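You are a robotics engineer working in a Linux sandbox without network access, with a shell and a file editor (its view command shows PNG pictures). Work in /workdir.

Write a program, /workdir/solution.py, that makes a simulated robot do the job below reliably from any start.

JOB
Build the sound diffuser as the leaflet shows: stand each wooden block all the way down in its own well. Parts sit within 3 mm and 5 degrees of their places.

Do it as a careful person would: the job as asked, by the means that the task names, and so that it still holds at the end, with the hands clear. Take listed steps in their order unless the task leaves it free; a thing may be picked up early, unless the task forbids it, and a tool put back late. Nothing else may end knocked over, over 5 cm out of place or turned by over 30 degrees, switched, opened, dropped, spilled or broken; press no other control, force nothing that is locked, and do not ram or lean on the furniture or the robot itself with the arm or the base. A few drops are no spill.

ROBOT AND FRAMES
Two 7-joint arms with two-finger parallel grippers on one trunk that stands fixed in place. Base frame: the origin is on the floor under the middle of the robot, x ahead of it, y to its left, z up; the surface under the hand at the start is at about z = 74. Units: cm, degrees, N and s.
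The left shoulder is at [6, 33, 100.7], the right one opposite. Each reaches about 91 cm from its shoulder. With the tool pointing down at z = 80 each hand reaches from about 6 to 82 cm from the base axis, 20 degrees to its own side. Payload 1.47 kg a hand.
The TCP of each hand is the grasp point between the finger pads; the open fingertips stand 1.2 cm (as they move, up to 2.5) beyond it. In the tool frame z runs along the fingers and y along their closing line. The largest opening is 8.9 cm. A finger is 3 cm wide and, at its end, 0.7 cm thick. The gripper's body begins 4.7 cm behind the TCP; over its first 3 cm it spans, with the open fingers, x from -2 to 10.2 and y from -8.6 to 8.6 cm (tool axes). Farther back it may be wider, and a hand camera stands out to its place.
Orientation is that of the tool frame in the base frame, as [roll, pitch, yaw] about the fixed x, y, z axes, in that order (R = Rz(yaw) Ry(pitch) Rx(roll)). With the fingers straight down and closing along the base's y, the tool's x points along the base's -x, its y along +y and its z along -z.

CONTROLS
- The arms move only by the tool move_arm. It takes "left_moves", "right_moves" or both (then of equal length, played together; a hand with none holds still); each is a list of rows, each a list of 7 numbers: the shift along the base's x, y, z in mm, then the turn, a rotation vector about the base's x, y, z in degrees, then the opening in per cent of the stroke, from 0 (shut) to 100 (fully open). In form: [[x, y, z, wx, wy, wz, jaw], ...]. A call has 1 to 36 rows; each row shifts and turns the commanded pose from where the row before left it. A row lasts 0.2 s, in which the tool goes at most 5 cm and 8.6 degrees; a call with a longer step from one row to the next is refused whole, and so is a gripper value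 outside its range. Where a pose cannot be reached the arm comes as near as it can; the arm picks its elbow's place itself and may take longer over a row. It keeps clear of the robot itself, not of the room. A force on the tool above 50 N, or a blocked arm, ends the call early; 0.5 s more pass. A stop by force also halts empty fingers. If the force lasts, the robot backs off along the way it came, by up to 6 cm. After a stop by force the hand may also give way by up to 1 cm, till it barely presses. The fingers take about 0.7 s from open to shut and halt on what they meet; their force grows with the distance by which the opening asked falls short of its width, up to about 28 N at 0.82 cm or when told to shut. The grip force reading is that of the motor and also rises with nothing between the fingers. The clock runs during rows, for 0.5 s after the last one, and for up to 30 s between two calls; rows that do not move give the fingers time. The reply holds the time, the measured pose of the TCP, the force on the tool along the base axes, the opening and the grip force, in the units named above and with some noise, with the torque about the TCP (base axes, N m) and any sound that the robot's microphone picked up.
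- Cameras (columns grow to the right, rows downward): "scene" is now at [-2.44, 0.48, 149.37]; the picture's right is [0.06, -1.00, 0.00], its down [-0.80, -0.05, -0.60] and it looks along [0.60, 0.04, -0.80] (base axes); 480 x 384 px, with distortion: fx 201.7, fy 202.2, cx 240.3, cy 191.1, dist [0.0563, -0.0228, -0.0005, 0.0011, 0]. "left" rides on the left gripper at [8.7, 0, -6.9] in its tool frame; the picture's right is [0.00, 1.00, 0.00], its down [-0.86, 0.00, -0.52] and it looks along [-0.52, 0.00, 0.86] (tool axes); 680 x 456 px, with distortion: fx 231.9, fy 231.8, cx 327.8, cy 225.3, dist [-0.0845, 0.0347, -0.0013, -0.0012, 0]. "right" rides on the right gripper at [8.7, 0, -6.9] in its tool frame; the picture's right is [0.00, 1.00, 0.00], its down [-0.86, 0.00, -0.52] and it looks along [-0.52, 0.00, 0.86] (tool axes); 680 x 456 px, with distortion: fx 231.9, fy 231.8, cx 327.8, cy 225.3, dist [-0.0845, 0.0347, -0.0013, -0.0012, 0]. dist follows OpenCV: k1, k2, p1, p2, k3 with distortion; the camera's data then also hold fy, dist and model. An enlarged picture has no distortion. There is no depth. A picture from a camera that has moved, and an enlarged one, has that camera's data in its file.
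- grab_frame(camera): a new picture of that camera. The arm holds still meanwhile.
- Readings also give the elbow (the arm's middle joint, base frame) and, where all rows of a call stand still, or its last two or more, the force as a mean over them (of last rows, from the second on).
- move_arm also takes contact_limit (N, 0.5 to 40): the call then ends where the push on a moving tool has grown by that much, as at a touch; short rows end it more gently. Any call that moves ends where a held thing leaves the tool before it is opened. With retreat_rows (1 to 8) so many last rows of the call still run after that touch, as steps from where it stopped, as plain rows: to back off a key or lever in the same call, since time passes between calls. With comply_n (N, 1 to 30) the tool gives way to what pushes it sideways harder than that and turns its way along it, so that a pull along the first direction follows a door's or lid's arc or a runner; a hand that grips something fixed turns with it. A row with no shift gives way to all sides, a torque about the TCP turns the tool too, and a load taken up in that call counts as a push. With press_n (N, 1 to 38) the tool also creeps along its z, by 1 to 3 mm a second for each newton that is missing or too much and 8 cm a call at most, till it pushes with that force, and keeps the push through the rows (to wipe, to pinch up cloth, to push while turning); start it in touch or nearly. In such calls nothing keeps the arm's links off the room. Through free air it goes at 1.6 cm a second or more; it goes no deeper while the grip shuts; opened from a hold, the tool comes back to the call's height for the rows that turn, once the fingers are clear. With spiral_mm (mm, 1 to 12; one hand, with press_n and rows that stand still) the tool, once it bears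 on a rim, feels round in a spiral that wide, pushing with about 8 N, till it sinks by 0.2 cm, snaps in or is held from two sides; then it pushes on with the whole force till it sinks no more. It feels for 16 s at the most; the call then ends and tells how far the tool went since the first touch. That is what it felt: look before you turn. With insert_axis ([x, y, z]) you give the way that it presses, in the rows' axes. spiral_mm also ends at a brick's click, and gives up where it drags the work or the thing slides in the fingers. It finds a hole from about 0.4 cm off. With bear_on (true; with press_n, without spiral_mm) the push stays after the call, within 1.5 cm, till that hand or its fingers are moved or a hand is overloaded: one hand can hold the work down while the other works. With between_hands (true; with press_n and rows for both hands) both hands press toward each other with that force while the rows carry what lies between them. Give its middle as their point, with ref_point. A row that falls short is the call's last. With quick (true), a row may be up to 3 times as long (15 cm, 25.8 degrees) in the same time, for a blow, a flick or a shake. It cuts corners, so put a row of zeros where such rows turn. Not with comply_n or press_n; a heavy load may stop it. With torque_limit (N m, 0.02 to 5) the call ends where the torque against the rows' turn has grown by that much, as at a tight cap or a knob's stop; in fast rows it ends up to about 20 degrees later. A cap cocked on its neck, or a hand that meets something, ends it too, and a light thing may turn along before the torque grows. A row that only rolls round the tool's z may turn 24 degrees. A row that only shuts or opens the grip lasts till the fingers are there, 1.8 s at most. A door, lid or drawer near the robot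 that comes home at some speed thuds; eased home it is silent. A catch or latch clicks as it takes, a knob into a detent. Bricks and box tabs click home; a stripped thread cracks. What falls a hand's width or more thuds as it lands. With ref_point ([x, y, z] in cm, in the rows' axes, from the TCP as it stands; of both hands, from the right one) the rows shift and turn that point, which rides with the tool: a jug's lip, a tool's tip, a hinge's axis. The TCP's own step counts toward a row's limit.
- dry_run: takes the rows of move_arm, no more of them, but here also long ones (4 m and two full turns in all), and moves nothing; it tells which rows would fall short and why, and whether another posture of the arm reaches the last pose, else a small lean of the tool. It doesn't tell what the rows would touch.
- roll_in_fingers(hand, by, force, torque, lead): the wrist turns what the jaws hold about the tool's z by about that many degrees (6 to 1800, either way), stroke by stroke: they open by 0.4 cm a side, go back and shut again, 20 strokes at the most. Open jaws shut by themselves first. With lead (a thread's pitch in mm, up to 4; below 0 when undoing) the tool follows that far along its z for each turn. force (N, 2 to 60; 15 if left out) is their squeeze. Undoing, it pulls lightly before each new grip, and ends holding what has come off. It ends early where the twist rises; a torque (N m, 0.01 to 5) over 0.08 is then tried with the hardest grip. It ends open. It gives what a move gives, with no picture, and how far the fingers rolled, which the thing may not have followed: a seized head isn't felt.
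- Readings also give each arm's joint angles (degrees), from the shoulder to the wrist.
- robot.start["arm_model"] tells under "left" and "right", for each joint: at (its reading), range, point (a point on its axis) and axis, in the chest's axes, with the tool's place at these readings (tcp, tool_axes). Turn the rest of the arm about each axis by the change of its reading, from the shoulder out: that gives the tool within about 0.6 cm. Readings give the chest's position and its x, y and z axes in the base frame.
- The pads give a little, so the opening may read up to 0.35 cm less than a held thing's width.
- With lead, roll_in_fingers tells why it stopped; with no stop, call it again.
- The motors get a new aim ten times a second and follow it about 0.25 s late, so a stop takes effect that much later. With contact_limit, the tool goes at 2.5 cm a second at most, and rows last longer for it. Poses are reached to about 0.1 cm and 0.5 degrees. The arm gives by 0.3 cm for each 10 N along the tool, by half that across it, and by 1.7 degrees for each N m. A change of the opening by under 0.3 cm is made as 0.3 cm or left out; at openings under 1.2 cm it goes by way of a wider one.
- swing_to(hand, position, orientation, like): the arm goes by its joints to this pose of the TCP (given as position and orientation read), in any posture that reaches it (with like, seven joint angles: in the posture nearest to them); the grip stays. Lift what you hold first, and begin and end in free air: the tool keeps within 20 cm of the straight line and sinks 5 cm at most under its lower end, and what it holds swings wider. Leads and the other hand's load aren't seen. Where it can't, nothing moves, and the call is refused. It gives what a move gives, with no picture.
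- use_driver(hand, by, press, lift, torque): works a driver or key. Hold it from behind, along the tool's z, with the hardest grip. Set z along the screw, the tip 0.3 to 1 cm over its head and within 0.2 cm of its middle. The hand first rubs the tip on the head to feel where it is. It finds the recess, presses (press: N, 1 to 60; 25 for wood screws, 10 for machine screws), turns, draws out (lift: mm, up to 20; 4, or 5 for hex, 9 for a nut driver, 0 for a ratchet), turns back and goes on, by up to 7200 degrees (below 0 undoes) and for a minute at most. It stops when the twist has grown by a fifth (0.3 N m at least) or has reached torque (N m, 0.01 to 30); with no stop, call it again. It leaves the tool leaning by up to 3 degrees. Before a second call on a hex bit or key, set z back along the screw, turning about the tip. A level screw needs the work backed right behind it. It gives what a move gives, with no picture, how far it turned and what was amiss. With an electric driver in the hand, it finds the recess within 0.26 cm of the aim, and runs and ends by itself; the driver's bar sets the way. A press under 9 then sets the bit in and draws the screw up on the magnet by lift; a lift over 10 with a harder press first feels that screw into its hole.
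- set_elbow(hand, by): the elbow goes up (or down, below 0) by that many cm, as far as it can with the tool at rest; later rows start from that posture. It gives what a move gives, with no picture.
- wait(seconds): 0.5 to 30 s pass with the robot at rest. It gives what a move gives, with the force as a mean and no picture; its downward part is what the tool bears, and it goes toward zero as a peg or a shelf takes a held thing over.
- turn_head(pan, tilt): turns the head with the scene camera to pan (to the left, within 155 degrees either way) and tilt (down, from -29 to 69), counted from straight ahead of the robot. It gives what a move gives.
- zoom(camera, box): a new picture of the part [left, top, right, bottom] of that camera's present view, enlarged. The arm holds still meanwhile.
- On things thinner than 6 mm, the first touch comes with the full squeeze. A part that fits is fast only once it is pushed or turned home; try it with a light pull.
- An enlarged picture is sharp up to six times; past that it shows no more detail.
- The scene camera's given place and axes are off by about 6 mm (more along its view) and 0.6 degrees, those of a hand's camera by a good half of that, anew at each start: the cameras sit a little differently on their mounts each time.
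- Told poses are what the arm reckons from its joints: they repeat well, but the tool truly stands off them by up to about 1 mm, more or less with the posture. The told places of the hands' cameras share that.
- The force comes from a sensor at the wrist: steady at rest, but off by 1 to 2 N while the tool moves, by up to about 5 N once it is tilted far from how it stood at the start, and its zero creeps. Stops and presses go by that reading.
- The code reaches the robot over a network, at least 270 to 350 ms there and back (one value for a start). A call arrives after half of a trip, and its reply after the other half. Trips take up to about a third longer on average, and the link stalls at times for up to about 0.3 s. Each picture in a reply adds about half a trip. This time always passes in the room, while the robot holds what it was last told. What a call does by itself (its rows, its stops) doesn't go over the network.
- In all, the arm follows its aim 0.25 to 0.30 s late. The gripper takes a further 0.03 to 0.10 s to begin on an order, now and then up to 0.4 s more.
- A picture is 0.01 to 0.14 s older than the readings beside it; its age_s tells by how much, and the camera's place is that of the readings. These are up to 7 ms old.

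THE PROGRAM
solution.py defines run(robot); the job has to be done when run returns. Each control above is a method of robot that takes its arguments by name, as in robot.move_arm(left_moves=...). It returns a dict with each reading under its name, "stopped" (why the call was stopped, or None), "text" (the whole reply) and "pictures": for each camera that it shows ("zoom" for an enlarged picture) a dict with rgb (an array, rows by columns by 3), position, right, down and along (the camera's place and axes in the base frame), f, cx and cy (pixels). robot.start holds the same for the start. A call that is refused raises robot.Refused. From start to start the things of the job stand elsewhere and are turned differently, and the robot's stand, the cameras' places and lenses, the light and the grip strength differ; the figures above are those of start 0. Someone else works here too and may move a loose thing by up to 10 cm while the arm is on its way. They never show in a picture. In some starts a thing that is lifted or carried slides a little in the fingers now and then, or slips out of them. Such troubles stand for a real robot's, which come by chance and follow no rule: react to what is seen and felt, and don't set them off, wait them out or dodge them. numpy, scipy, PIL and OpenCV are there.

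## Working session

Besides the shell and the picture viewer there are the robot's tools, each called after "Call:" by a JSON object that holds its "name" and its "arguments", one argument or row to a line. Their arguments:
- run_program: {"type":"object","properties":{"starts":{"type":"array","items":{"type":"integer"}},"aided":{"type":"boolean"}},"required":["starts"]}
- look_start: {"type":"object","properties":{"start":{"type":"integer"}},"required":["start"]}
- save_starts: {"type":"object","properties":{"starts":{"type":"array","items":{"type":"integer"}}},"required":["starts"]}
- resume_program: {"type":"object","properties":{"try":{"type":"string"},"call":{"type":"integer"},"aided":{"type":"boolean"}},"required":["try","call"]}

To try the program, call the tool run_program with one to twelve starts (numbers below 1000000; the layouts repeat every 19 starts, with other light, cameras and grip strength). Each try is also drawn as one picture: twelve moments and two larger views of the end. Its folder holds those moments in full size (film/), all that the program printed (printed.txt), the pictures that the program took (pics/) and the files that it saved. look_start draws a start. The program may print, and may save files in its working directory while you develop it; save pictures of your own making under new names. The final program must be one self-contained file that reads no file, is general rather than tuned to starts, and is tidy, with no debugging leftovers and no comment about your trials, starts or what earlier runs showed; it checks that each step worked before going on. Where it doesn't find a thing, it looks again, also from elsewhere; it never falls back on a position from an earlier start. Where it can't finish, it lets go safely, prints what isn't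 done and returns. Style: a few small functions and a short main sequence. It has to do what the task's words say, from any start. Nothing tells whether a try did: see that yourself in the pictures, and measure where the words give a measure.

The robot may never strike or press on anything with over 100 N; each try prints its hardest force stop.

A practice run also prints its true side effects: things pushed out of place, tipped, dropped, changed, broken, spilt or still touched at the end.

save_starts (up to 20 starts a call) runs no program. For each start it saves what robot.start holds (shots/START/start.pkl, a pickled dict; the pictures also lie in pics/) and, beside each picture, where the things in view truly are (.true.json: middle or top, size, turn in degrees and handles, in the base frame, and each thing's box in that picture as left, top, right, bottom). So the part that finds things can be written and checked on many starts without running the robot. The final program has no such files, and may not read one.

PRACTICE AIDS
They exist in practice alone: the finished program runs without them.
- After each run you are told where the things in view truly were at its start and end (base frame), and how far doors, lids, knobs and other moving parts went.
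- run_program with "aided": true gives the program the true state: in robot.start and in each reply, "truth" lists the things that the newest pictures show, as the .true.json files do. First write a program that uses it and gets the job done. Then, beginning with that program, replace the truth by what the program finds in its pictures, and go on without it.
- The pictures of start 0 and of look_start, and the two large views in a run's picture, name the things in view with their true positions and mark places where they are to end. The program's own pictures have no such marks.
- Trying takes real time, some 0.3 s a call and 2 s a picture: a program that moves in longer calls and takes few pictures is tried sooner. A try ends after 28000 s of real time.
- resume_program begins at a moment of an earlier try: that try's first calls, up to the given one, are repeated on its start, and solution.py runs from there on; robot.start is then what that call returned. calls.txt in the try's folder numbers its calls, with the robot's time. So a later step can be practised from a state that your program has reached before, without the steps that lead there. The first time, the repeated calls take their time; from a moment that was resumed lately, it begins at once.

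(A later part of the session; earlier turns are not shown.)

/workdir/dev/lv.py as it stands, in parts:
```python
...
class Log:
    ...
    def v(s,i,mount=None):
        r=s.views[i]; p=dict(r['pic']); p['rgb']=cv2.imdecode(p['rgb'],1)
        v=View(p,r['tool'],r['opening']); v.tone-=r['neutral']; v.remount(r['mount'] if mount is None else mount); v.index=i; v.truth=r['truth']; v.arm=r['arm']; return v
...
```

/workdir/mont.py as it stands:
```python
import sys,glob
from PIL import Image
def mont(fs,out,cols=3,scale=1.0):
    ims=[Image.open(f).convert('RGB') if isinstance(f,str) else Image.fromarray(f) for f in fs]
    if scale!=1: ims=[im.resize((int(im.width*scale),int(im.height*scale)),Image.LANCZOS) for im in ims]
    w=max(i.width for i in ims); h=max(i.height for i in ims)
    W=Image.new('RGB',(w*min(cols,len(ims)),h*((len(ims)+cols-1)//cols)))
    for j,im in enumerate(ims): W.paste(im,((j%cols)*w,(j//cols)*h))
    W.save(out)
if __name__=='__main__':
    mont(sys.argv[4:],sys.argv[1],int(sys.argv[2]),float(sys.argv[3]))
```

```bash
cd /workdir && sed -n '421,$p' dev/p2.py; echo ------; cat dev/harness.py; echo -----; cat dev/mk.sh; echo -----; cat dev/lv.py
```

```text
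    support, pose = max((fit(block.at(guess), [view], scene.blockers(block), freedom) for guess in guesses), key=lambda each: each[0])
    if support > 0.4:
        move.grip = inv(pose) @ arm.pose
    return support > 0.4


def set_down(scene, move):
    """Carry the block to its goal and lower it until it bears there; gives whether it has arrived."""
    arm, obstacles = move.arm, scene.obstacles(move.block)
    goal = arm.tray @ inv(scene.tray) @ move.goal
    arm.travel(goal @ move.grip, move.load, obstacles, TABLE + 3)
    level = lowest(arm.pose @ move.load)
    if not check_hold(scene, move) or move.gap(move.goal, obstacles) < 0:
        return False
    tool = goal @ move.grip
    arm.move(raised(tool, move.load, level))
    if not arm.move(shift(z=1.7) @ tool, 1.0, contact_limit=4):
        arm.move(shift(z=-0.4) @ tool, 0.2, contact_limit=8)
    seen = check_hold(scene, move)
    miss = difference(arm.pose @ inv(move.grip), goal)
    return seen and norm(miss[:3]) < 0.35 and norm(miss[3:]) < 3


def let_go(scene, move):
    arm = move.arm
    arm.set_jaw(move.width + PLAY)
    arm.move(raised(arm.pose, gripper(move.width + PLAY), CEILING, way_out(arm.pose)), 2.5)


def put_back(scene, move):
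    arm, tool = move.arm, move.block.pose @ move.grip
    arm.travel(tool, move.load, scene.obstacles(move.block), TABLE + 3)
    arm.move(shift(z=-1) @ tool, 0.3, contact_limit=4)


def carry_out(scene, move):
    """Take a block to its goal. Whatever happens, the hand ends empty and clear."""
    arm, block = move.arm, move.block
    try:
        pick_up(scene, move)
        if not any(set_down(scene, move) for _ in range(3)):
            raise Trouble(f'the {block.colour} block would not go down')
    except Trouble:
        if arm.jaw == 0 and abs(arm.opening - move.width) < 0.4:
            put_back(scene, move)
        raise
    finally:
        scene.blocks.remove(block)
        let_go(scene, move)
    scene.enter(block.at(move.goal))


def build(scene):
    """Move blocks until the wells are filled, looking over the table anew after each setback."""
    current = False
    for _ in range(90):
        try:
            if not current:
                survey(scene)
            current = not any(scene.missing(colour) for colour in COLOURS)
            if not scene.unfilled():
                return
            carry_out(scene, choose_move(scene))
        except Trouble as trouble:
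            print(trouble)
            current, scene.setbacks = False, scene.setbacks + 1
            if scene.setbacks > 20:
                return


def run(robot):
    scene = Scene(robot)
    try:
        for arm in scene.arms:
            arm.swing_to_rest()
        trays = [find_tray(scene, arm) for arm in scene.arms]
        scene.tray = nudged(trays[0], difference(*trays) / 2)
        scene.fixtures += tray_boxes(scene.tray)
        scene.plan, scene.leaflet = read_leaflet(scene)
        scene.fixtures.append(scene.leaflet)
        build(scene)
        for arm in scene.arms:
            scene.park(arm)
    except Trouble as trouble:
        print(trouble)
    print('Not done:', scene.unfilled()) if scene.unfilled() or not scene.plan else print('All blocks are seated.')
------


# ---- development harness (not part of the final program) ----
import pickle as _pickle, time as _time, traceback as _tb, os as _os, sys as _sys
np.set_printoptions(suppress=True, precision=2, linewidth=220)
_LOG, _VIEWS, _EV, _ST = [], [], [], dict(calls=0, t=0, truth={}, t0=_time.time())
def _log(*a):
    line = f"[{_ST['calls']} t{_ST['t']:.0f} r{_time.time()-_ST['t0']:.0f}] " + ' '.join(str(x) for x in a)
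    with open('out.txt', 'a') as f: f.write(line + '\n')
class _Proxy:
    def __init__(s, robot): s.r = robot; s.start = robot.start; s.Refused = robot.Refused
    def __getattr__(s, n):
        def call(**k):
            _ST['calls'] += 1
            r = getattr(s.r, n)(**k)
            _ST['t'] = r.get('t', _ST['t']); _ST['reply'] = r
            if r.get('truth'): _ST['truth'] = r['truth']
            if r.get('pictures'): _ST['pic'] = list(r['pictures'].values())[0]
            if n == 'dry_run' and 'fall short' in r['text']: _log('  dry:', r['text'][:260].replace('\n', ' '))
            if n == 'move_arm':
                h = 'left' if 'left_moves' in k else 'right'
                if r['stopped'] or 'contact_limit' in k or 'press_n' in k or CFG.get('verbose'):
                    _log('  mv', h, r[h+'_position'], r[h+'_orientation'], 'F', r[h+'_contact_force'], 'w', r[h+'_gripper_width'], 'q', np.round(r[h+'_joint angles']).astype(int), (r['stopped'] or '')[:90])
            return r
        return call
def _wrap(name, after, owner=None):
    f = getattr(owner, name) if owner else globals()[name]
    def g(*a, **k):
        t = _time.process_time()
        try: r = f(*a, **k)
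        except Trouble as e:
            _log('TROUBLE in', name, e); raise
        after(r, _time.process_time() - t, *a, **k); return r
    setattr(owner, name, g) if owner else globals().__setitem__(name, g)
def _desc(b):
    p = b.pose; yaw = np.degrees(np.arctan2(p[1, 0], p[0, 0]))
    return f"{b.colour} {p[:3,3]} slant {slant(p[:3,2]):.0f} yaw {yaw:.0f}" + (f" well {b.well}" if b.well else '')
def _err(b):
    T = [t for t in _ST['truth'] if b.colour in t['name']]
    if not T: return ''
    t = min(T, key=lambda t: norm(b.pose[:3, 3] - t['centre']))
    return f"err {b.pose[:3,3]-t['centre']}"
def _on_look(v, dt, arm, subject=None):
    p = dict(_ST['pic']); p['rgb'] = cv2.imencode('.png', p['rgb'])[1]
    v.index = len(_VIEWS)
    _VIEWS.append(dict(pic=p, tool=v.tool, opening=arm.opening, mount=arm.mount, neutral=arm.neutral, arm=arm.name, truth=_ST['truth'], call=_ST['calls']))
def _blocks(bs): return [(b.colour, b.pose.copy(), b.well) for b in bs]
_wrap('look', _on_look, Arm)
_wrap('match_tray', lambda r, dt, view, plane, size, yaws, scale=1.0: scale == 1.0 and _log('match_tray v', view.index, round(r[0], 2), r[1][:3, 3], f'{dt:.1f}s'))
_wrap('calibrate', lambda r, dt, views, rough: _log('calibrate', [v.index for v in views], round(r[0], 2), r[1], r[2][:3, 3], 'yaw %.2f' % np.degrees(r[2][1, 0]), f'{dt:.1f}s'))
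_wrap('locate_print', lambda r, dt, view, g: _log('print v', view.index, round(r[0], 2), r[1][:3, 3], r[1][:3, 1], f'{dt:.1f}s'))
_wrap('read_cells', lambda r, dt, *a: _log('cells', r and ''.join('-' if c == 'wood' else c[0] for c in r.values())))
def _on_search(r, dt, views, colour, missing, known, *a):
    _log('search', colour, missing, '->', len(r), [v.index for v in views], f'{dt:.1f}s'); _EV.append(('search', [v.index for v in views], colour, missing, _blocks(known), _blocks(r)))
    for b in r: _log('    ', _desc(b), _err(b))
_wrap('search', _on_search)
_fits = []
def _on_fit(r, dt, block, views, blockers, *a, **k): _fits.append((r[0], r[1], block, views))
_wrap('fit', _on_fit)
_refs = []
_wrap('refine', lambda r, dt, block, views, *a: _refs.append((r, block, views)))
def _on_inspect(r, dt, scene, block):
    mine = [x for x in _refs if x[2] is _refs[-1][2]]; _refs.clear()
    _log('inspect', _desc(block), '=>', round(r[0], 2), _desc(r[1]), _err(r[1]), np.array([x[0][0] for x in mine]), [v.index for v in mine[0][2]])
    _EV.append(('inspect', [v.index for v in mine[0][2]], _blocks([block]), _blocks(scene.blocks), _blocks([r[1]])))
_wrap('inspect', _on_inspect)
def _on_still(r, dt, scene, block, views):
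    (sc, seen), _, _ = _refs[-1]
    if not r or sc < 0.33: _log('still_there', r, _desc(block), round(sc, 2), difference(block.pose, seen.pose), _err(block))
_wrap('still_there', _on_still)
_wrap('survey', lambda r, dt, scene: _log('survey done', len(scene.blocks), 'seated', sum(bool(b.well) for b in scene.blocks), f'{dt:.1f}s'))
def _on_choose(m, dt, scene):
    _ST['scene'] = scene; _ST['moves'] = _ST.get('moves', 0) + 1; _fits.clear(); _refs.clear()
    a, b = m.block.pose @ m.grip, m.goal @ m.grip
    _log(f"MOVE {_ST['moves']}", m.arm.name, _desc(m.block), '->', m.goal[:3, 3], 'slant %.0f' % slant(m.goal[:3, 2]), 'tilts %.0f %.0f' % (slant(-a[:3, 2]), slant(-b[:3, 2])), 'grip', m.grip[:3, 3], f'{dt:.1f}s')
    _EV.append(('move', m.arm.name, _blocks([m.block]), m.grip, m.goal, _blocks(scene.blocks)))
_wrap('choose_move', _on_choose)
_pick = pick_up
def pick_up(scene, move):
    p0 = move.block.pose
    try: _pick(scene, move)
    finally:
        if _fits: _log('  pre', round(_fits[-1][0], 2), difference(p0, _fits[-1][1])[[0, 1, 5]], 'v', _fits[-1][3][0].index, _err(move.block)); _EV.append(('pre', _fits[-1][3][0].index, _blocks([move.block.at(p0)]), _blocks(scene.blocks)))
_hold = check_hold
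def check_hold(scene, move):
    g0 = move.grip; _fits.clear(); r = _hold(scene, move)
    b = move.block.at(move.arm.pose @ inv(move.grip)); d = difference(inv(g0), inv(move.grip))
    _log('  hold', r, round(max(f[0] for f in _fits), 2), len(_fits), d[[0, 2, 4]], 'v', _fits[-1][3][0].index, 'togo', difference(b.pose, move.arm.tray @ inv(scene.tray) @ move.goal), _err(b))
    _EV.append(('hold', _fits[-1][3][0].index, move.block.colour, g0, move.grip, _blocks([x for x in scene.blocks if x is not move.block])))
    return r
_wrap('set_down', lambda r, dt, *a: r or _log('  set_down FAILED'))
_wrap('carry_out', lambda *a: None)
_Scene = Scene
class Scene(_Scene):
    def __init__(s, robot): _Scene.__init__(s, robot); _ST['scene'] = s
_run = run
def run(robot):
    try: (globals().get('experiment') or _run)(_Proxy(robot))
    except Exception: _log(_tb.format_exc()); print(_tb.format_exc()[-600:])
    finally:
        s = _ST['scene']; _log('END', len(s.unfilled()), 'unfilled; setbacks', s.setbacks, 'moves', _ST.get('moves'), 'cpu %.0f' % _time.process_time())
        _pickle.dump(dict(views=_VIEWS, events=_EV, tray=s.tray, leaflet=s.leaflet, plan=s.plan, trays=[a.tray for a in s.arms], blocks=_blocks(s.blocks)), open('log.pkl', 'wb'))
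-----
#!/bin/bash
# mk.sh final | mk.sh dev [extra.py] ['CFG dict']
cd /workdir
if [ "$1" = final ]; then cat dev/p1.py dev/p2.py > solution.py
else (cat dev/p1.py dev/p2.py; echo "CFG = ${3:-dict()}"; cat dev/harness.py; [ -n "$2" ] && cat dev/$2) > solution.py; fi
cat dev/p1.py dev/p2.py > dev/sol.py
python3 -m pyflakes solution.py 2>/dev/null; python3 -c "import ast;ast.parse(open('solution.py').read())"
-----
import sys,pickle,glob
sys.path.insert(0,'/workdir/dev'); sys.path.insert(0,'/workdir')
from sol import *
import sol
from mont import mont
np.set_printoptions(suppress=True,linewidth=200,precision=2)
class Log:
    def __init__(s,name):
        s.d=pickle.load(open(glob.glob(f'/workdir/runs/{name}*/log.pkl')[0] if not name.startswith('/') else name,'rb')); s.__dict__.update(s.d); s.c={}
    def v(s,i,mount=None):
        r=s.views[i]; p=dict(r['pic']); p['rgb']=cv2.imdecode(p['rgb'],1)
        v=View(p,r['tool'],r['opening']); v.tone-=r['neutral']; v.remount(r['mount'] if mount is None else mount); v.index=i; v.truth=r['truth']; v.arm=r['arm']; return v
def B(t): return Block(*t)
def draw(v,blocks=(),tray=None,gain=1):
    im=np.clip(v.rgb*gain,0,255).astype(np.uint8).copy()
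    for b in blocks:
        P,_,f,s=outline(HEIGHTS[b.colour])@b.pose[:3,:3].T; P=P+b.pose[:3,3]
        k=(((v.eye-P)*f).sum(1)>0)|(((v.eye-P)*s).sum(1)>0)
        for u in v.project(P[k]): cv2.circle(im,(int(round(u[0]*8)),int(round(u[1]*8))),8,(0,255,0),-1,cv2.LINE_AA,3)
    if tray is not None:
        for u in v.project(tray_walls(tray)[0]): cv2.circle(im,(int(round(u[0]*8)),int(round(u[1]*8))),12,(0,0,255),-1,cv2.LINE_AA,3)
    return im
def truth_blocks(v):
    return [Block(t['name'].split()[0],shift(*t['centre'])@turn(z=t['yaw'])) for t in v.truth if 'block' in t['name']]
def edges(v,b,blockers=(),reach=.1,like=False):
    im=v.rgb.astype(np.uint8).copy()
    if like: im[...,2]=likeness(v.tone,b.colour)*255
    e=sight_edges(v,b,list(blockers),reach)
    for u,w,s in zip(v.project(e[:,:3]),v.project(e[:,:3]+e[:,3:6]*e[:,7:8]),e[:,12]):
        cv2.circle(im,(int(round(w[0]*8)),int(round(w[1]*8))),20,(int(255*(1-s)),int(255*s),0),-1,cv2.LINE_AA,3)
        cv2.circle(im,(int(round(u[0]*8)),int(round(u[1]*8))),8,(0,0,0),-1,cv2.LINE_AA,3)
    return im
```

```bash
cd /workdir && cat dev/x_insert.py; ls runs; tail -60 runs/010_start0/out.txt | cut -c1-220
```

```text
_set_down = set_down
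def _raw(arm, rows, **k):
    r = arm.robot.r.move_arm(**{arm.name + '_moves': rows}, **k); arm.read(r); return r
def set_down(scene, move):
    arm = move.arm; goal = arm.tray @ inv(scene.tray) @ move.goal
    arm.travel(goal @ move.grip, move.load, scene.obstacles(move.block), TABLE + 3)
    level = lowest(arm.pose @ move.load)
    check_hold(scene, move); arm.move(raised(goal @ move.grip, move.load, level)); arm.move(shift(z=1.5) @ goal @ move.grip, 1)
    for method in CFG['methods']:
        for off in ((.1, 0), (0, .1), (-.2, 0), (0, -.2), (.2, .2), (-.3, .1)):
            g0 = move.grip; tool = shift(*off) @ goal @ move.grip
            arm.move(shift(z=1.8) @ tool, 1); arm.move(shift(z=1.4) @ tool, .3); p0 = arm.pose; t0 = _ST['t']
            down = arm.rows(arm.line(arm.pose, shift(z=-.4) @ tool, .2)); still = [[0] * 6 + [0]]
            if method == 'A': r = _raw(arm, down, contact_limit=20)
            if method == 'B': r = _raw(arm, down, contact_limit=15, comply_n=1.5)
            if method == 'C': r = _raw(arm, down, contact_limit=8); r = _raw(arm, still * 12, press_n=10, comply_n=1.5, insert_axis=[0, 0, -1]) if CFG.get('axis') else _raw(arm, still * 12, press_n=10, comply_n=1.5)
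            if method == 'D': r = _raw(arm, down, contact_limit=5); r = _raw(arm, still * 3, press_n=12, spiral_mm=4, insert_axis=[0, 0, -1])
            end = difference(goal @ move.grip, arm.pose); F = r[arm.name + '_contact_force']
            _log('EXP', move.block.colour, method, off, 'end', end, 'F', F, 'dt %.1f' % (r['t'] - t0), (r['stopped'] or '')[:60].replace('stopped in row', ''), r['text'][:330].replace('\n', ' ') if method == 'D' and off[0] in (.1, -.3) else '')
            arm.move(shift(z=1.9 - end[2]) @ arm.pose, .5)
            _hold(scene, move); _log('EXP      slid', difference(inv(g0), inv(move.grip))[[0, 2, 4]])
    return _set_down(scene, move) or _set_down(scene, move) or True
def experiment(robot):
    scene = Scene(robot)
    for arm in scene.arms: arm.swing_to_rest()
    scene.tray = scene.arms[1].tray = find_tray(scene, scene.arms[0]); scene.fixtures += tray_boxes(scene.tray)
    scene.plan, scene.leaflet = read_leaflet(scene); scene.fixtures.append(scene.leaflet)
    scene.look_from(scene.arms[0], scene.arms[0].vantage(np.array([55, 25, TABLE]), 40, 0))
    for t in _ST['truth']:
        if 'block' in t['name']: scene.enter(Block(t['name'].split()[0], shift(*t['centre']) @ turn(z=t['yaw'])))
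    for colour in ('white', 'brown'):
        b = max((b for b in scene.blocks if b.colour == colour), key=lambda b: b.pose[1, 3])
        carry_out(scene, first_workable(scene, (m for m in to_wells(scene, b) if m.arm.name == 'left')))
002_start1
003_start0
004_start0
004_start1
004_start19
004_start2
005_start0
006_start0
007_start0
008_start20
008_start21
008_start22
008_start23
008_start24
008_start25
008_start26
008_start27
008_start28
008_start29
009_start0
010_start0
011_start0
[527 t1270 r1013]   hold True 0.87 14 [-0.05 -0.06 -0.14] v 160 togo [ -0.03  -0.14 -10.05  -0.3   -0.14   0.08] err [-0.01  0.11  0.05]
[529 t1277 r1019]   mv left [56.03, 1.96, 84.49] [179.8, 0.0, -0.1] F [-0.5, 0.5, -0.1] w 3.58 q [ 13  32  23  97 -14  54  41] 
[530 t1280 r1022]   mv left [56.02, 2.03, 83.07] [180.0, -0.1, 0.2] F [-0.7, 0.5, 0.2] w 3.58 q [ 13  33  22  97 -15  52  41] stopped in row 12 (left hand): the force on the tool changed by as much as was asked; the 
[531 t1280 r1023]   hold True 0.78 14 [0.03 0.02 0.15] v 161 togo [-0.04 -0.02 -0.24 -0.    0.11 -0.22] err [0.01 0.1  0.04]
[536 t1291 r1029] MOVE 16 right teal [43.68 15.62 78.  ] slant 0 yaw -61 -> [52.   10.03 79.  ] slant 0 tilts 0 0 grip [0.   0.   3.87] 0.0s
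[540 t1303 r1035]   mv right [43.66, 15.63, 81.84] [180.0, -0.1, 28.1] F [-0.2, 0.6, 0.0] w 4.99 q [ 20  46  44  88 -36  60  45] 
[541 t1304 r1036]   pre 0.77 [ 0.02 -0.04 -0.69] v 162 err [ 0.1  -0.12  0.  ]
[544 t1308 r1041]   hold True 0.79 14 [-0.08 -0.02  0.09] v 163 togo [ 0.04 -0.1  -8.06 -0.    0.19 -0.31] err [-0.    0.08 -0.04]
[546 t1315 r1045]   mv right [52.11, 9.87, 84.5] [180.0, -0.1, -0.2] F [0.0, 0.6, -0.6] w 3.58 q [ 15  44  38  83 -29  63  60] 
[547 t1318 r1048]   mv right [52.09, 9.91, 83.04] [180.0, -0.1, -0.2] F [-0.5, 0.1, 0.6] w 3.58 q [ 16  46  38  83 -30  61  60] stopped in row 12 (right hand): the force on the tool changed by as much as was asked; the
[548 t1318 r1049]   hold True 0.79 14 [ 0.03 -0.04 -0.06] v 164 togo [-0.02 -0.06 -0.23  0.    0.14  0.09] err [0.05 0.04 0.03]
[553 t1329 r1055] MOVE 17 left brown [59.41 43.26 79.25] slant 0 yaw -72 -> [56.01 14.03 80.25] slant 0 tilts 0 0 grip [0.   0.   5.12] 0.1s
[557 t1338 r1059]   mv left [59.37, 43.13, 84.39] [179.6, -0.2, 18.1] F [-0.5, 0.7, 0.4] w 4.99 q [-17  22   7 110  -3  48   9] 
[558 t1340 r1061]   pre 0.74 [-0.06 -0.03 -0.38] v 165 err [-0.05  0.13 -0.05]
[561 t1345 r1066]   hold True 0.68 14 [-0.01  0.04  0.35] v 166 togo [-0.   -0.09 -9.95  0.    0.55  0.28] err [-0.03  0.06  0.  ]
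[563 t1352 r1071]   mv left [56.01, 13.96, 87.09] [179.9, 0.3, -0.2] F [-0.5, 0.6, -0.3] w 3.58 q [  1  20  22 109  -9  53  27] 
[564 t1355 r1073]   mv left [56.02, 13.96, 86.33] [179.9, 0.4, -0.2] F [-0.7, 0.1, -0.4] w 3.58 q [  1  20  22 110  -9  52  27] stopped in row 8 (left hand): the force on the tool changed by as much as was asked; the c
[565 t1355 r1074]   hold True 0.6 14 [ 0.09 -0.06  0.09] v 167 togo [-0.1   0.05 -0.98  0.1   0.04  0.18] err [-0.03  0.03  0.03]
[565 t1355 r1074]   set_down FAILED
[568 t1360 r1078]   hold True 0.66 14 [-0.05 -0.01 -0.14] v 168 togo [ 0.04  0.06 -9.93 -0.4  -0.1   0.18] err [-0.07  0.02  0.08]
[570 t1367 r1083]   mv left [55.99, 14.02, 87.11] [179.9, 0.4, -0.2] F [-0.6, 0.5, -0.2] w 3.58 q [  2  20  21 109  -8  53  26] 
[571 t1369 r1085]   mv left [56.03, 13.95, 86.34] [179.9, 0.4, -0.3] F [-0.8, 0.4, 0.7] w 3.58 q [  2  20  21 110  -9  52  27] stopped in row 7 (left hand): the force on the tool changed by as much as was asked; the c
[572 t1369 r1086]   hold True 0.62 14 [ 0.01  0.02 -0.13] v 169 togo [-0.08  0.04 -0.97  0.1  -0.23  0.28] err [-0.05  0.04  0.02]
[572 t1369 r1086]   set_down FAILED
[575 t1374 r1091]   hold True 0.68 14 [-0.03  0.03  0.16] v 170 togo [ 0.06 -0.03 -9.95  0.1  -0.06 -0.22] err [0.01 0.1  0.  ]
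[577 t1381 r1096]   mv left [55.91, 13.99, 86.97] [-179.8, 0.2, 0.0] F [-0.4, 0.5, -0.2] w 3.58 q [  2  20  20 110  -8  52  27] 
[578 t1384 r1098]   mv left [56.0, 13.94, 85.6] [-179.8, 0.2, 0.0] F [-1.0, 0.7, 1.2] w 3.58 q [  3  21  20 110  -9  51  27] stopped in row 11 (left hand): the force on the tool changed by as much as was asked; the 
[579 t1384 r1099]   hold True 0.65 14 [-0.01 -0.06 -0.1 ] v 171 togo [-0.03  0.03 -0.26 -0.2   0.04 -0.02] err [-0.    0.04  0.01]
[582 t1388 r1101] MOVE 18 left brown [65.4  26.51 79.25] slant 0 yaw 50 -> [60.    6.02 80.25] slant 0 tilts 0 0 grip [0.   0.   1.67] 0.0s
[586 t1398 r1106]   mv left [65.31, 26.43, 80.99] [-179.9, 0.2, -40.2] F [-0.4, 0.8, 0.3] w 4.99 q [ -9  36  18  95 -14  51 -25] 
[587 t1400 r1107]   pre 0.74 [-0.07  0.04 -0.65] v 172 err [-6.37  8.15  0.05]
[590 t1405 r1113]   hold True 0.74 14 [0.04 0.05 0.04] v 173 togo [ -0.07  -0.09 -12.96   0.2   -0.06  -0.02] err [ 4.04 -7.83 12.81]
[592 t1413 r1119]   mv left [59.93, 5.94, 83.64] [-179.6, -0.3, 0.0] F [-0.4, 0.4, 0.0] w 3.58 q [ 12  35  18  92 -13  55  35] 
[593 t1416 r1121]   mv left [59.96, 5.95, 82.93] [-179.7, 0.0, 0.0] F [-0.4, 0.3, -0.4] w 3.58 q [ 12  36  18  93 -13  54  35] stopped in row 8 (left hand): the force on the tool changed by as much as was asked; the c
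[594 t1416 r1122]   hold True 0.75 14 [-0.03 -0.01  0.01] v 174 togo [-0.    0.07 -0.97 -0.3   0.05 -0.02] err [ 3.97 -8.    0.82]
[594 t1416 r1122]   set_down FAILED
[597 t1420 r1126]   hold True 0.8 14 [-0.01 -0.    0.18] v 175 togo [-0.01 -0.07 -9.91 -0.1   0.03 -0.02] err [ 3.98 -7.86  9.76]
[599 t1427 r1131]   mv left [59.92, 6.09, 83.68] [-179.9, 0.2, 0.0] F [-0.5, 0.5, -0.2] w 3.58 q [ 12  35  17  92 -12  55  34] 
[600 t1430 r1134]   mv left [59.99, 5.95, 82.21] [179.9, 0.2, 0.0] F [-0.7, 0.5, 0.6] w 3.58 q [ 13  36  17  93 -12  53  34] stopped in row 12 (left hand): the force on the tool changed by as much as was asked; the 
[601 t1430 r1135]   hold True 0.65 14 [ 0.2  -0.04  0.26] v 176 togo [-0.22  0.02 -0.3   0.1   0.29 -0.02] err [ 4.19 -7.94  0.15]
[601 t1430 r1135]   set_down FAILED
[604 t1435 r1139]   hold True 0.81 14 [-0.17  0.06 -0.31] v 177 togo [ 0.17  0.04 -9.93  0.1  -0.02 -0.02] err [ 3.79 -7.96  9.78]
[606 t1442 r1144]   mv left [59.87, 6.02, 83.63] [180.0, 0.3, 0.0] F [-0.4, 0.5, 0.1] w 3.58 q [ 13  34  17  92 -11  55  34] 
[607 t1445 r1146]   mv left [59.95, 5.96, 82.2] [180.0, 0.3, 0.0] F [-0.6, 0.5, 0.9] w 3.58 q [ 14  36  16  93 -12  53  34] stopped in row 12 (left hand): the force on the tool changed by as much as was asked; the 
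[608 t1445 r1147]   hold True 0.65 14 [0.08 0.   0.57] v 178 togo [-0.09  0.03 -0.22  0.    0.45 -0.02] err [ 4.05 -7.96  0.07]
[613 t1455 r1152] MOVE 19 right brown [61.07 -9.95 79.25] slant 0 yaw 30 -> [51.99 -1.97 80.25] slant 0 tilts 0 0 grip [0.   0.   5.12] 0.0s
[617 t1466 r1158]   mv right [61.03, -9.99, 84.38] [-179.6, 0.0, 29.4] F [-0.5, 1.1, 0.1] w 4.99 q [  4  34  23  94 -15  55   3] 
[618 t1468 r1159]   pre 0.78 [-0.04 -0.   -1.08] v 179 err [  5.03 -23.95  -1.15]
[621 t1472 r1163]   hold True 0.55 14 [-0.05  0.24  1.37] v 180 togo [-0.01 -0.04 -9.79  0.    1.37  0.09] err [ -3.98 -15.98   9.64]
[623 t1479 r1168]   mv right [52.17, -2.07, 87.31] [179.9, 1.2, -0.1] F [-0.1, 0.6, -0.8] w 3.58 q [ 12  24  25 103 -11  56  41] 
[624 t1483 r1170]   mv right [52.19, -2.04, 85.6] [-180.0, 1.3, -0.2] F [-0.2, -0.5, 4.9] w 3.58 q [ 12  26  24 104 -12  54  42] 
[625 t1483 r1171]   hold True 0.5 14 [ 0.09 -0.21 -0.35] v 181 togo [-0.1  -0.08 -0.2  -0.   -0.27  0.09] err [ -3.88 -15.94   0.05]
[631 t1494 r1177] MOVE 20 left brown [71.69 18.46 79.25] slant 0 yaw 159 -> [63.99  2.02 80.25] slant 0 tilts 0 0 grip [0.   0.   1.67] 0.0s
[635 t1506 r1183]   mv left [71.61, 18.57, 80.93] [179.8, -0.2, -22.1] F [-0.7, 0.5, 0.8] w 4.99 q [  3  51  15  69 -13  62  -3] 
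[636 t1508 r1185]   pre 0.72 [-0.1   0.06 -1.21] v 182 err [-0.11  0.02 -0.05]
[639 t1514 r1191]   hold True 0.74 14 [-0.   -0.04 -0.36] v 183 togo [  0.02  -0.03 -12.98  -0.26   0.1   -0.02] err [-0.06  0.1   0.03]
[641 t1522 r1198]   mv left [63.99, 2.16, 83.49] [180.0, -0.5, -89.9] F [-0.8, 0.5, 0.0] w 3.58 q [  9  48  29  74 -23  64 -50] 
[642 t1526 r1201]   mv left [64.04, 2.06, 82.14] [-180.0, -0.3, -89.9] F [-1.2, 0.8, 1.1] w 3.58 q [  9  49  28  74 -24  62 -50] stopped in row 12 (left hand): the force on the tool changed by as much as was asked; the 
[643 t1526 r1202]   hold True 0.71 14 [0.03 0.02 0.23] v 184 togo [-0.02  0.05 -0.24  0.17  0.   -0.12] err [-0.02  0.13 -0.01]
[647 t1536 r1207] END 0 unfilled; setbacks 2 moves 20 cpu 178
```

View /workdir/start0/pics/000_scene.png

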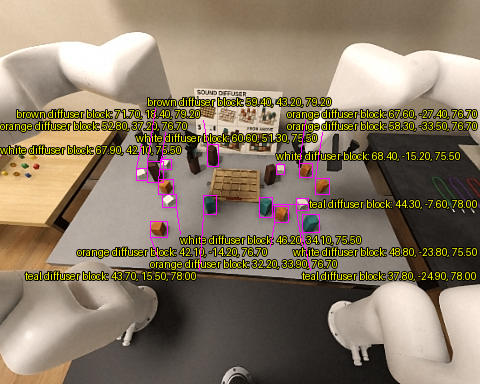

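```bash
cd /workdir && grep -E "EXP (white|brown) (C|D)" -A1 runs/011_start0/out.txt | grep -v '^--' | cut -c1-520 | head -56
```

```text
[94 t213 r150] EXP white C (0.1, 0) end [ 0.02  0.03  0.04 -0.2  -0.21 -0.01] F [-0.4, -0.1, 10.7] dt 5.3  
[96 t220 r153] EXP      slid [-0.02 -0.02 -0.17]
[98 t224 r160] EXP white C (0, 0.1) end [ 0.05  0.05  0.06 -0.1  -0.04 -0.01] F [-0.9, -0.5, 8.3] dt 6.4  
[100 t233 r162] EXP      slid [-0.02  0.02  0.07]
[102 t237 r170] EXP white C (-0.2, 0) end [-0.06 -0.    0.04  0.1  -0.11 -0.12] F [-0.1, -0.2, 9.5] dt 6.3  
[104 t245 r172] EXP      slid [0.02 0.01 0.03]
[106 t250 r179] EXP white C (0, -0.2) end [-0.03 -0.01  0.02 -0.1  -0.14 -0.11] F [0.8, -0.1, 8.5] dt 5.4  
[108 t257 r182] EXP      slid [ 0.02 -0.05 -0.08]
[110 t261 r188] EXP white C (0.2, 0.2) end [ 0.08  0.03  0.82 -0.1  -0.36 -0.11] F [-1.3, -1.3, 9.4] dt 5.4  
[112 t268 r191] EXP      slid [-0.04  0.02  0.09]
[114 t273 r199] EXP white C (-0.3, 0.1) end [-0.04 -0.    0.03 -0.1  -0.15 -0.11] F [0.6, -1.1, 9.7] dt 6.6  
[116 t281 r202] EXP      slid [ 0.04 -0.02 -0.06]
[118 t285 r222] EXP white D (0.1, 0) end [-0.   -0.14  0.05  1.2  -0.1  -0.64] F [-1.9, 4.2, 8.3] dt 20.0  t: 305.4 left_position: [51.98, 13.89, 78.85] left_orientation: [-178.8, 1.5, -0.6] left_contact_force: [-1.9, 4.2, 8.3] left_mean force: [-0.94, 0.29, 7.76] left_wrist_torque: [-0.05, -0.12, 0.04] left_gripper_width: 3.58 left_grasp_force: 27.7 left_joint angles: [-1.4, 24.0, 24.9, 119.7, -16.0, 41.2, 33.4] left_elbow: [22.3, 3
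[120 t307 r225] EXP      slid [-0.02 -0.04 -0.1 ]
[122 t312 r242] EXP white D (0, 0.1) end [-0.07 -0.03  0.01  0.5  -0.89  0.08] F [-0.1, 0.5, -0.1] dt 16.8  3 (left hand): it sank and bears again, or is 
[124 t330 r244] EXP      slid [-0.03 -0.02 -0.91]
[126 t335 r264] EXP white D (-0.2, 0) end [-0.   -0.03 -0.   -0.   -0.08 -0.61] F [-0.7, 1.5, 12.0] dt 20.4  
[128 t357 r266] EXP      slid [ 0.03 -0.04 -0.02]
[130 t361 r274] EXP white D (0, -0.2) end [ 0.02 -0.05  0.02  0.2   0.04 -0.31] F [-0.5, 0.2, 0.4] dt 6.2  3 (left hand): it sank and bears again, or is 
[132 t370 r276] EXP      slid [-0.03 -0.05  0.01]
[134 t374 r284] EXP white D (0.2, 0.2) end [-0.01  0.05  0.06  0.2   0.13 -0.01] F [-0.7, 0.2, 0.9] dt 6.6  3 (left hand): it sank and bears again, or is 
[136 t383 r286] EXP      slid [-0.03  0.03 -0.12]
[138 t387 r305] EXP white D (-0.3, 0.1) end [ 0.01 -0.08  0.01  0.8  -0.26 -0.42] F [0.9, 6.7, 4.0] dt 20.5  t: 407.3 left_position: [52.03, 13.91, 78.69] left_orientation: [-179.2, 0.2, -0.4] left_contact_force: [0.9, 6.7, 4.0] left_mean force: [-0.6, 0.57, 7.61] left_wrist_torque: [0.07, -0.09, 0.23] left_gripper_width: 3.58 left_grasp_force: 28.0 left_joint angles: [2.6, 22.9, 20.5, 121.1, -13.7, 38.7, 32.0] left_elbow: [21.81, 30.3
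[140 t409 r308] EXP      slid [-0.02 -0.04  0.12]
[208 t554 r423] EXP brown C (0.1, 0) end [-0.02  0.04  0.08 -0.   -0.03 -0.41] F [0.6, 0.1, 7.5] dt 5.4  
[210 t562 r426] EXP      slid [0.01 0.04 0.2 ]
[212 t566 r433] EXP brown C (0, 0.1) end [ 0.08  0.01  0.04  0.1  -0.03 -0.01] F [-2.3, -0.1, 9.9] dt 6.0  
[214 t574 r436] EXP      slid [-0.02  0.01  0.12]
[216 t578 r443] EXP brown C (-0.2, 0) end [-0.03 -0.02  0.03 -0.    0.25 -0.01] F [-0.1, 0.9, 8.4] dt 6.3  
[218 t587 r446] EXP      slid [ 0.02 -0.01  0.64]
[220 t591 r452] EXP brown C (0, -0.2) end [-0.05 -0.01  0.03  0.1  -0.19 -0.02] F [0.1, 1.4, 8.3] dt 5.6  
[222 t598 r455] EXP      slid [ 0.01 -0.03 -0.03]
[224 t603 r462] EXP brown C (0.2, 0.2) end [ 0.02  0.01  0.07  0.    0.04 -0.11] F [-1.4, -0.3, 8.4] dt 5.5  
[226 t610 r464] EXP      slid [-0.02 -0.    0.2 ]
[228 t614 r471] EXP brown C (-0.3, 0.1) end [-0.01 -0.01  0.06  0.   -0.06  0.49] F [-1.6, 0.0, 10.0] dt 6.0  
[230 t622 r474] EXP      slid [-0.01  0.01  0.06]
[232 t627 r481] EXP brown D (0.1, 0) end [ 0.04 -0.03  0.04  0.5  -0.02  0.17] F [-0.7, 0.5, 1.2] dt 5.2  3 (left hand): it sank and bears again, or is t: 631.9 left_position: [56.0, 13.97, 82.02] left_orientation: [-179.5, 1.9, 0.2] left_contact_force: [-0.7, 0.5, 1.2] left_mean force: [-2.9, 0.88, 6.57] left_wrist_torque: [-0.06, -0.03, 0.01] left_gripper_width: 3.58 left_grasp_force: 28.1 left_joint angles: [5.9, 25.1, 16.2, 109.9, -8.8, 48.2, 27.0] left_elbow: [22.81, 29.81
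[234 t634 r484] EXP      slid [ 0.   -0.02 -0.23]
[236 t638 r502] EXP brown D (0, 0.1) end [-0.12 -0.14  0.01  0.71 -2.28  0.48] F [6.4, -2.4, 3.6] dt 20.3  
[238 t661 r505] EXP      slid [ 0.   -0.05  0.75]
[240 t665 r523] EXP brown D (-0.2, 0) end [-0.06 -0.    0.04  0.   -0.24  0.69] F [1.4, 0.1, 7.8] dt 20.6  
[242 t687 r525] EXP      slid [-0.02 -0.01  0.67]
[244 t692 r532] EXP brown D (0, -0.2) end [-0.02 -0.05  0.05  0.    0.09 -0.31] F [-1.0, 0.4, 1.1] dt 5.4  3 (left hand): it sank and bears again, or is 
[246 t699 r534] EXP      slid [ 0.03  0.01 -0.29]
[248 t703 r541] EXP brown D (0.2, 0.2) end [ 0.05 -0.02  0.02 -0.    0.08  0.09] F [-0.6, -0.1, 0.9] dt 5.3  3 (left hand): it sank and bears again, or is 
[250 t711 r543] EXP      slid [ 0.01 -0.04 -0.1 ]
[252 t715 r550] EXP brown D (-0.3, 0.1) end [ 0.1  -0.    0.05  0.    0.78 -0.51] F [0.2, 0.3, 0.5] dt 5.5  3 (left hand): it sank and bears again, or is t: 720.5 left_position: [56.05, 14.01, 81.94] left_orientation: [-180.0, 3.5, -0.5] left_contact_force: [0.2, 0.3, 0.5] left_mean force: [0.8, 0.54, 6.07] left_wrist_torque: [-0.06, -0.14, 0.01] left_gripper_width: 3.58 left_grasp_force: 28.4 left_joint angles: [7.4, 25.9, 14.4, 108.3, -6.6, 50.1, 24.3] left_elbow: [23.1, 29.5, 
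[254 t723 r553] EXP      slid [-0.01 -0.02 -0.15]
```

```bash
cd /workdir && grep -nE "search|survey|inspect|^\[[0-9]+ t[0-9]+ r[0-9]+\]      " runs/010_start0/out.txt | cut -c1-200 | head -70; cat /tmp/s.py
```

```text
11:[70 t163 r109] search brown 4 -> 4 [20, 21, 22, 23, 24, 25, 26, 27, 28, 29] 8.2s
12:[70 t163 r109]      brown [61.07 -9.95 79.25] slant 0 yaw 30 err [-10.63 -28.35   0.05]
13:[70 t163 r109]      brown [65.4  26.51 79.25] slant 180 yaw 50 err [-6.3   8.11  0.05]
14:[70 t163 r109]      brown [71.69 18.46 79.25] slant 0 yaw 159 err [-0.01  0.06  0.05]
15:[70 t163 r109]      brown [59.41 43.26 79.25] slant 0 yaw -72 err [0.01 0.06 0.05]
16:[70 t163 r114] search teal 4 -> 4 [20, 21, 22, 23, 24, 25, 26, 27, 28, 29] 4.8s
17:[70 t163 r114]      teal [ 37.74 -24.96  78.  ] slant 0 yaw -165 err [-0.06 -0.06  0.  ]
18:[70 t163 r114]      teal [44.28 -7.61 78.  ] slant 0 yaw -38 err [-0.02 -0.01  0.  ]
19:[70 t163 r114]      teal [43.68 15.62 78.  ] slant 0 yaw -61 err [-0.02  0.12  0.  ]
20:[70 t163 r114]      teal [75.7  29.71 78.  ] slant 0 yaw 108 err [-0.    0.01  0.  ]
21:[70 t163 r125] search orange 5 -> 5 [20, 21, 22, 23, 24, 25, 26, 27, 28, 29] 11.3s
22:[70 t163 r125]      orange [ 58.19 -33.57  76.75] slant 0 yaw 31 err [-0.11 -0.07  0.05]
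23:[70 t163 r125]      orange [32.17 33.95 76.75] slant 0 yaw -3 err [-0.03  0.05  0.05]
24:[70 t163 r125]      orange [ 67.53 -27.5   76.75] slant 0 yaw 54 err [-0.07 -0.1   0.05]
25:[70 t163 r125]      orange [52.81 37.31 76.75] slant 0 yaw -107 err [0.01 0.11 0.05]
26:[70 t163 r125]      orange [ 42.11 -14.24  76.75] slant 0 yaw 61 err [ 0.01 -0.04  0.05]
27:[70 t163 r141] search white 5 -> 4 [20, 21, 22, 23, 24, 25, 26, 27, 28, 29] 15.7s
28:[70 t163 r141]      white [ 48.72 -23.88  75.5 ] slant 0 yaw 24 err [-0.08 -0.08  0.  ]
29:[70 t163 r141]      white [ 68.29 -15.32  75.5 ] slant 0 yaw 178 err [-0.11 -0.12  0.  ]
30:[70 t163 r141]      white [46.17 34.23 75.5 ] slant 0 yaw -36 err [-0.03  0.13  0.  ]
31:[70 t163 r141]      white [67.79 42.19 75.5 ] slant 0 yaw -98 err [-0.11  0.09  0.  ]
32:[70 t163 r141] survey done 17 seated 0 40.6s
40:[109 t281 r239] search white 1 -> 0 [33, 34, 35, 36, 37, 38, 39, 40, 41, 42] 13.3s
41:[109 t281 r239] survey done 17 seated 1 17.2s
62:[165 t414 r352] search white 2 -> 1 [50, 51, 52, 53, 54, 55, 56, 57, 58, 59] 14.2s
63:[165 t414 r352]      white [ 48.76 -23.76  75.5 ] slant 0 yaw -67 err [-0.04 -0.06  0.  ]
64:[171 t443 r369] inspect white [ 48.76 -23.76  75.5 ] slant 0 yaw -67 => 0.74 white [ 48.71 -23.78  75.5 ] slant 0 yaw -67 err [-0.09 -0.08  0.  ] [0.74 0.37 0.35] [60, 61, 62]
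65:[171 t443 r369] survey done 17 seated 1 18.3s
70:[203 t512 r429] search white 2 -> 1 [64, 65, 66, 67, 68, 69, 70, 71, 72, 73] 13.2s
71:[203 t512 r429]      white [ 44.48 -28.2   75.5 ] slant 0 yaw -153 err [-0.02  0.    0.  ]
72:[209 t541 r444] inspect white [ 44.48 -28.2   75.5 ] slant 0 yaw -153 => 0.72 white [ 44.39 -28.25  75.5 ] slant 0 yaw -152 err [-0.11 -0.05  0.  ] [0.72 0.4  0.3 ] [74, 75, 76]
73:[209 t541 r444] survey done 17 seated 1 17.3s
86:[255 t639 r529] search white 1 -> 0 [82, 83, 84, 85, 86, 87, 88, 89, 90, 91] 13.4s
87:[255 t639 r529] survey done 17 seated 2 17.3s
95:[294 t741 r608] search white 1 -> 0 [95, 96, 97, 98, 99, 100, 101, 102, 103, 104] 14.8s
96:[294 t741 r608] survey done 17 seated 3 18.7s
104:[333 t846 r687] search white 1 -> 1 [108, 109, 110, 111, 112, 113, 114, 115, 116, 117] 8.0s
105:[333 t846 r687]      white [60.52 51.41 75.5 ] slant 0 yaw -55 err [-0.08  0.11  0.  ]
106:[341 t878 r704] inspect white [60.52 51.41 75.5 ] slant 0 yaw -55 => 0.59 white [60.51 51.4  75.5 ] slant 0 yaw -55 err [-0.09  0.1   0.  ] [0.59 0.39 0.37] [118, 119, 120]
107:[341 t878 r704] survey done 18 seated 4 12.1s
import sys,time; sys.path.insert(0,'/workdir/dev')
from lv import *
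L=Log('009_start0')
V=[L.v(i) for i in range(14,22)]
known=[B(t) for e in L.events[:3] for t in e[5]]
voxel=.6; tray=L.tray
grid = tray[:3, 3] + lattice(np.arange(-42, 42, voxel), np.arange(-64, 64, voxel), np.arange(-voxel, 17, voxel))
for col in ('white','orange','brown','teal'):
    t0=time.time(); volume=colour_volume(V,col,[k for k in known if k.colour!=col],L.leaflet,grid); volume[...,0]=0
    seeds = ndimage.uniform_filter(volume, (5, 5, 3)); out=[]
    for k in range(9):
        s=grid.reshape(-1,3)[seeds.argmax()]; out.append((s.round(0).astype(int).tolist(),round(float(seeds.max()),2))); seeds[norm((grid-s)[...,:2],axis=-1)<4]=0
    print(col,round(time.time()-t0,1),out)
```

```bash
cd /workdir && cat > /tmp/a.py <<'E'
import sys; sys.path.insert(0,'/workdir/dev')
from lv import *
L=Log('010_start0')
ev=[e for e in L.events if e[0]=='search'][0]
print(ev[1])
mont([L.v(i).rgb.astype(np.uint8) for i in ev[1]],'/tmp/m.png',3,0.8)
E
python3 /tmp/a.py
```

```text
[20, 21, 22, 23, 24, 25, 26, 27, 28, 29]
```

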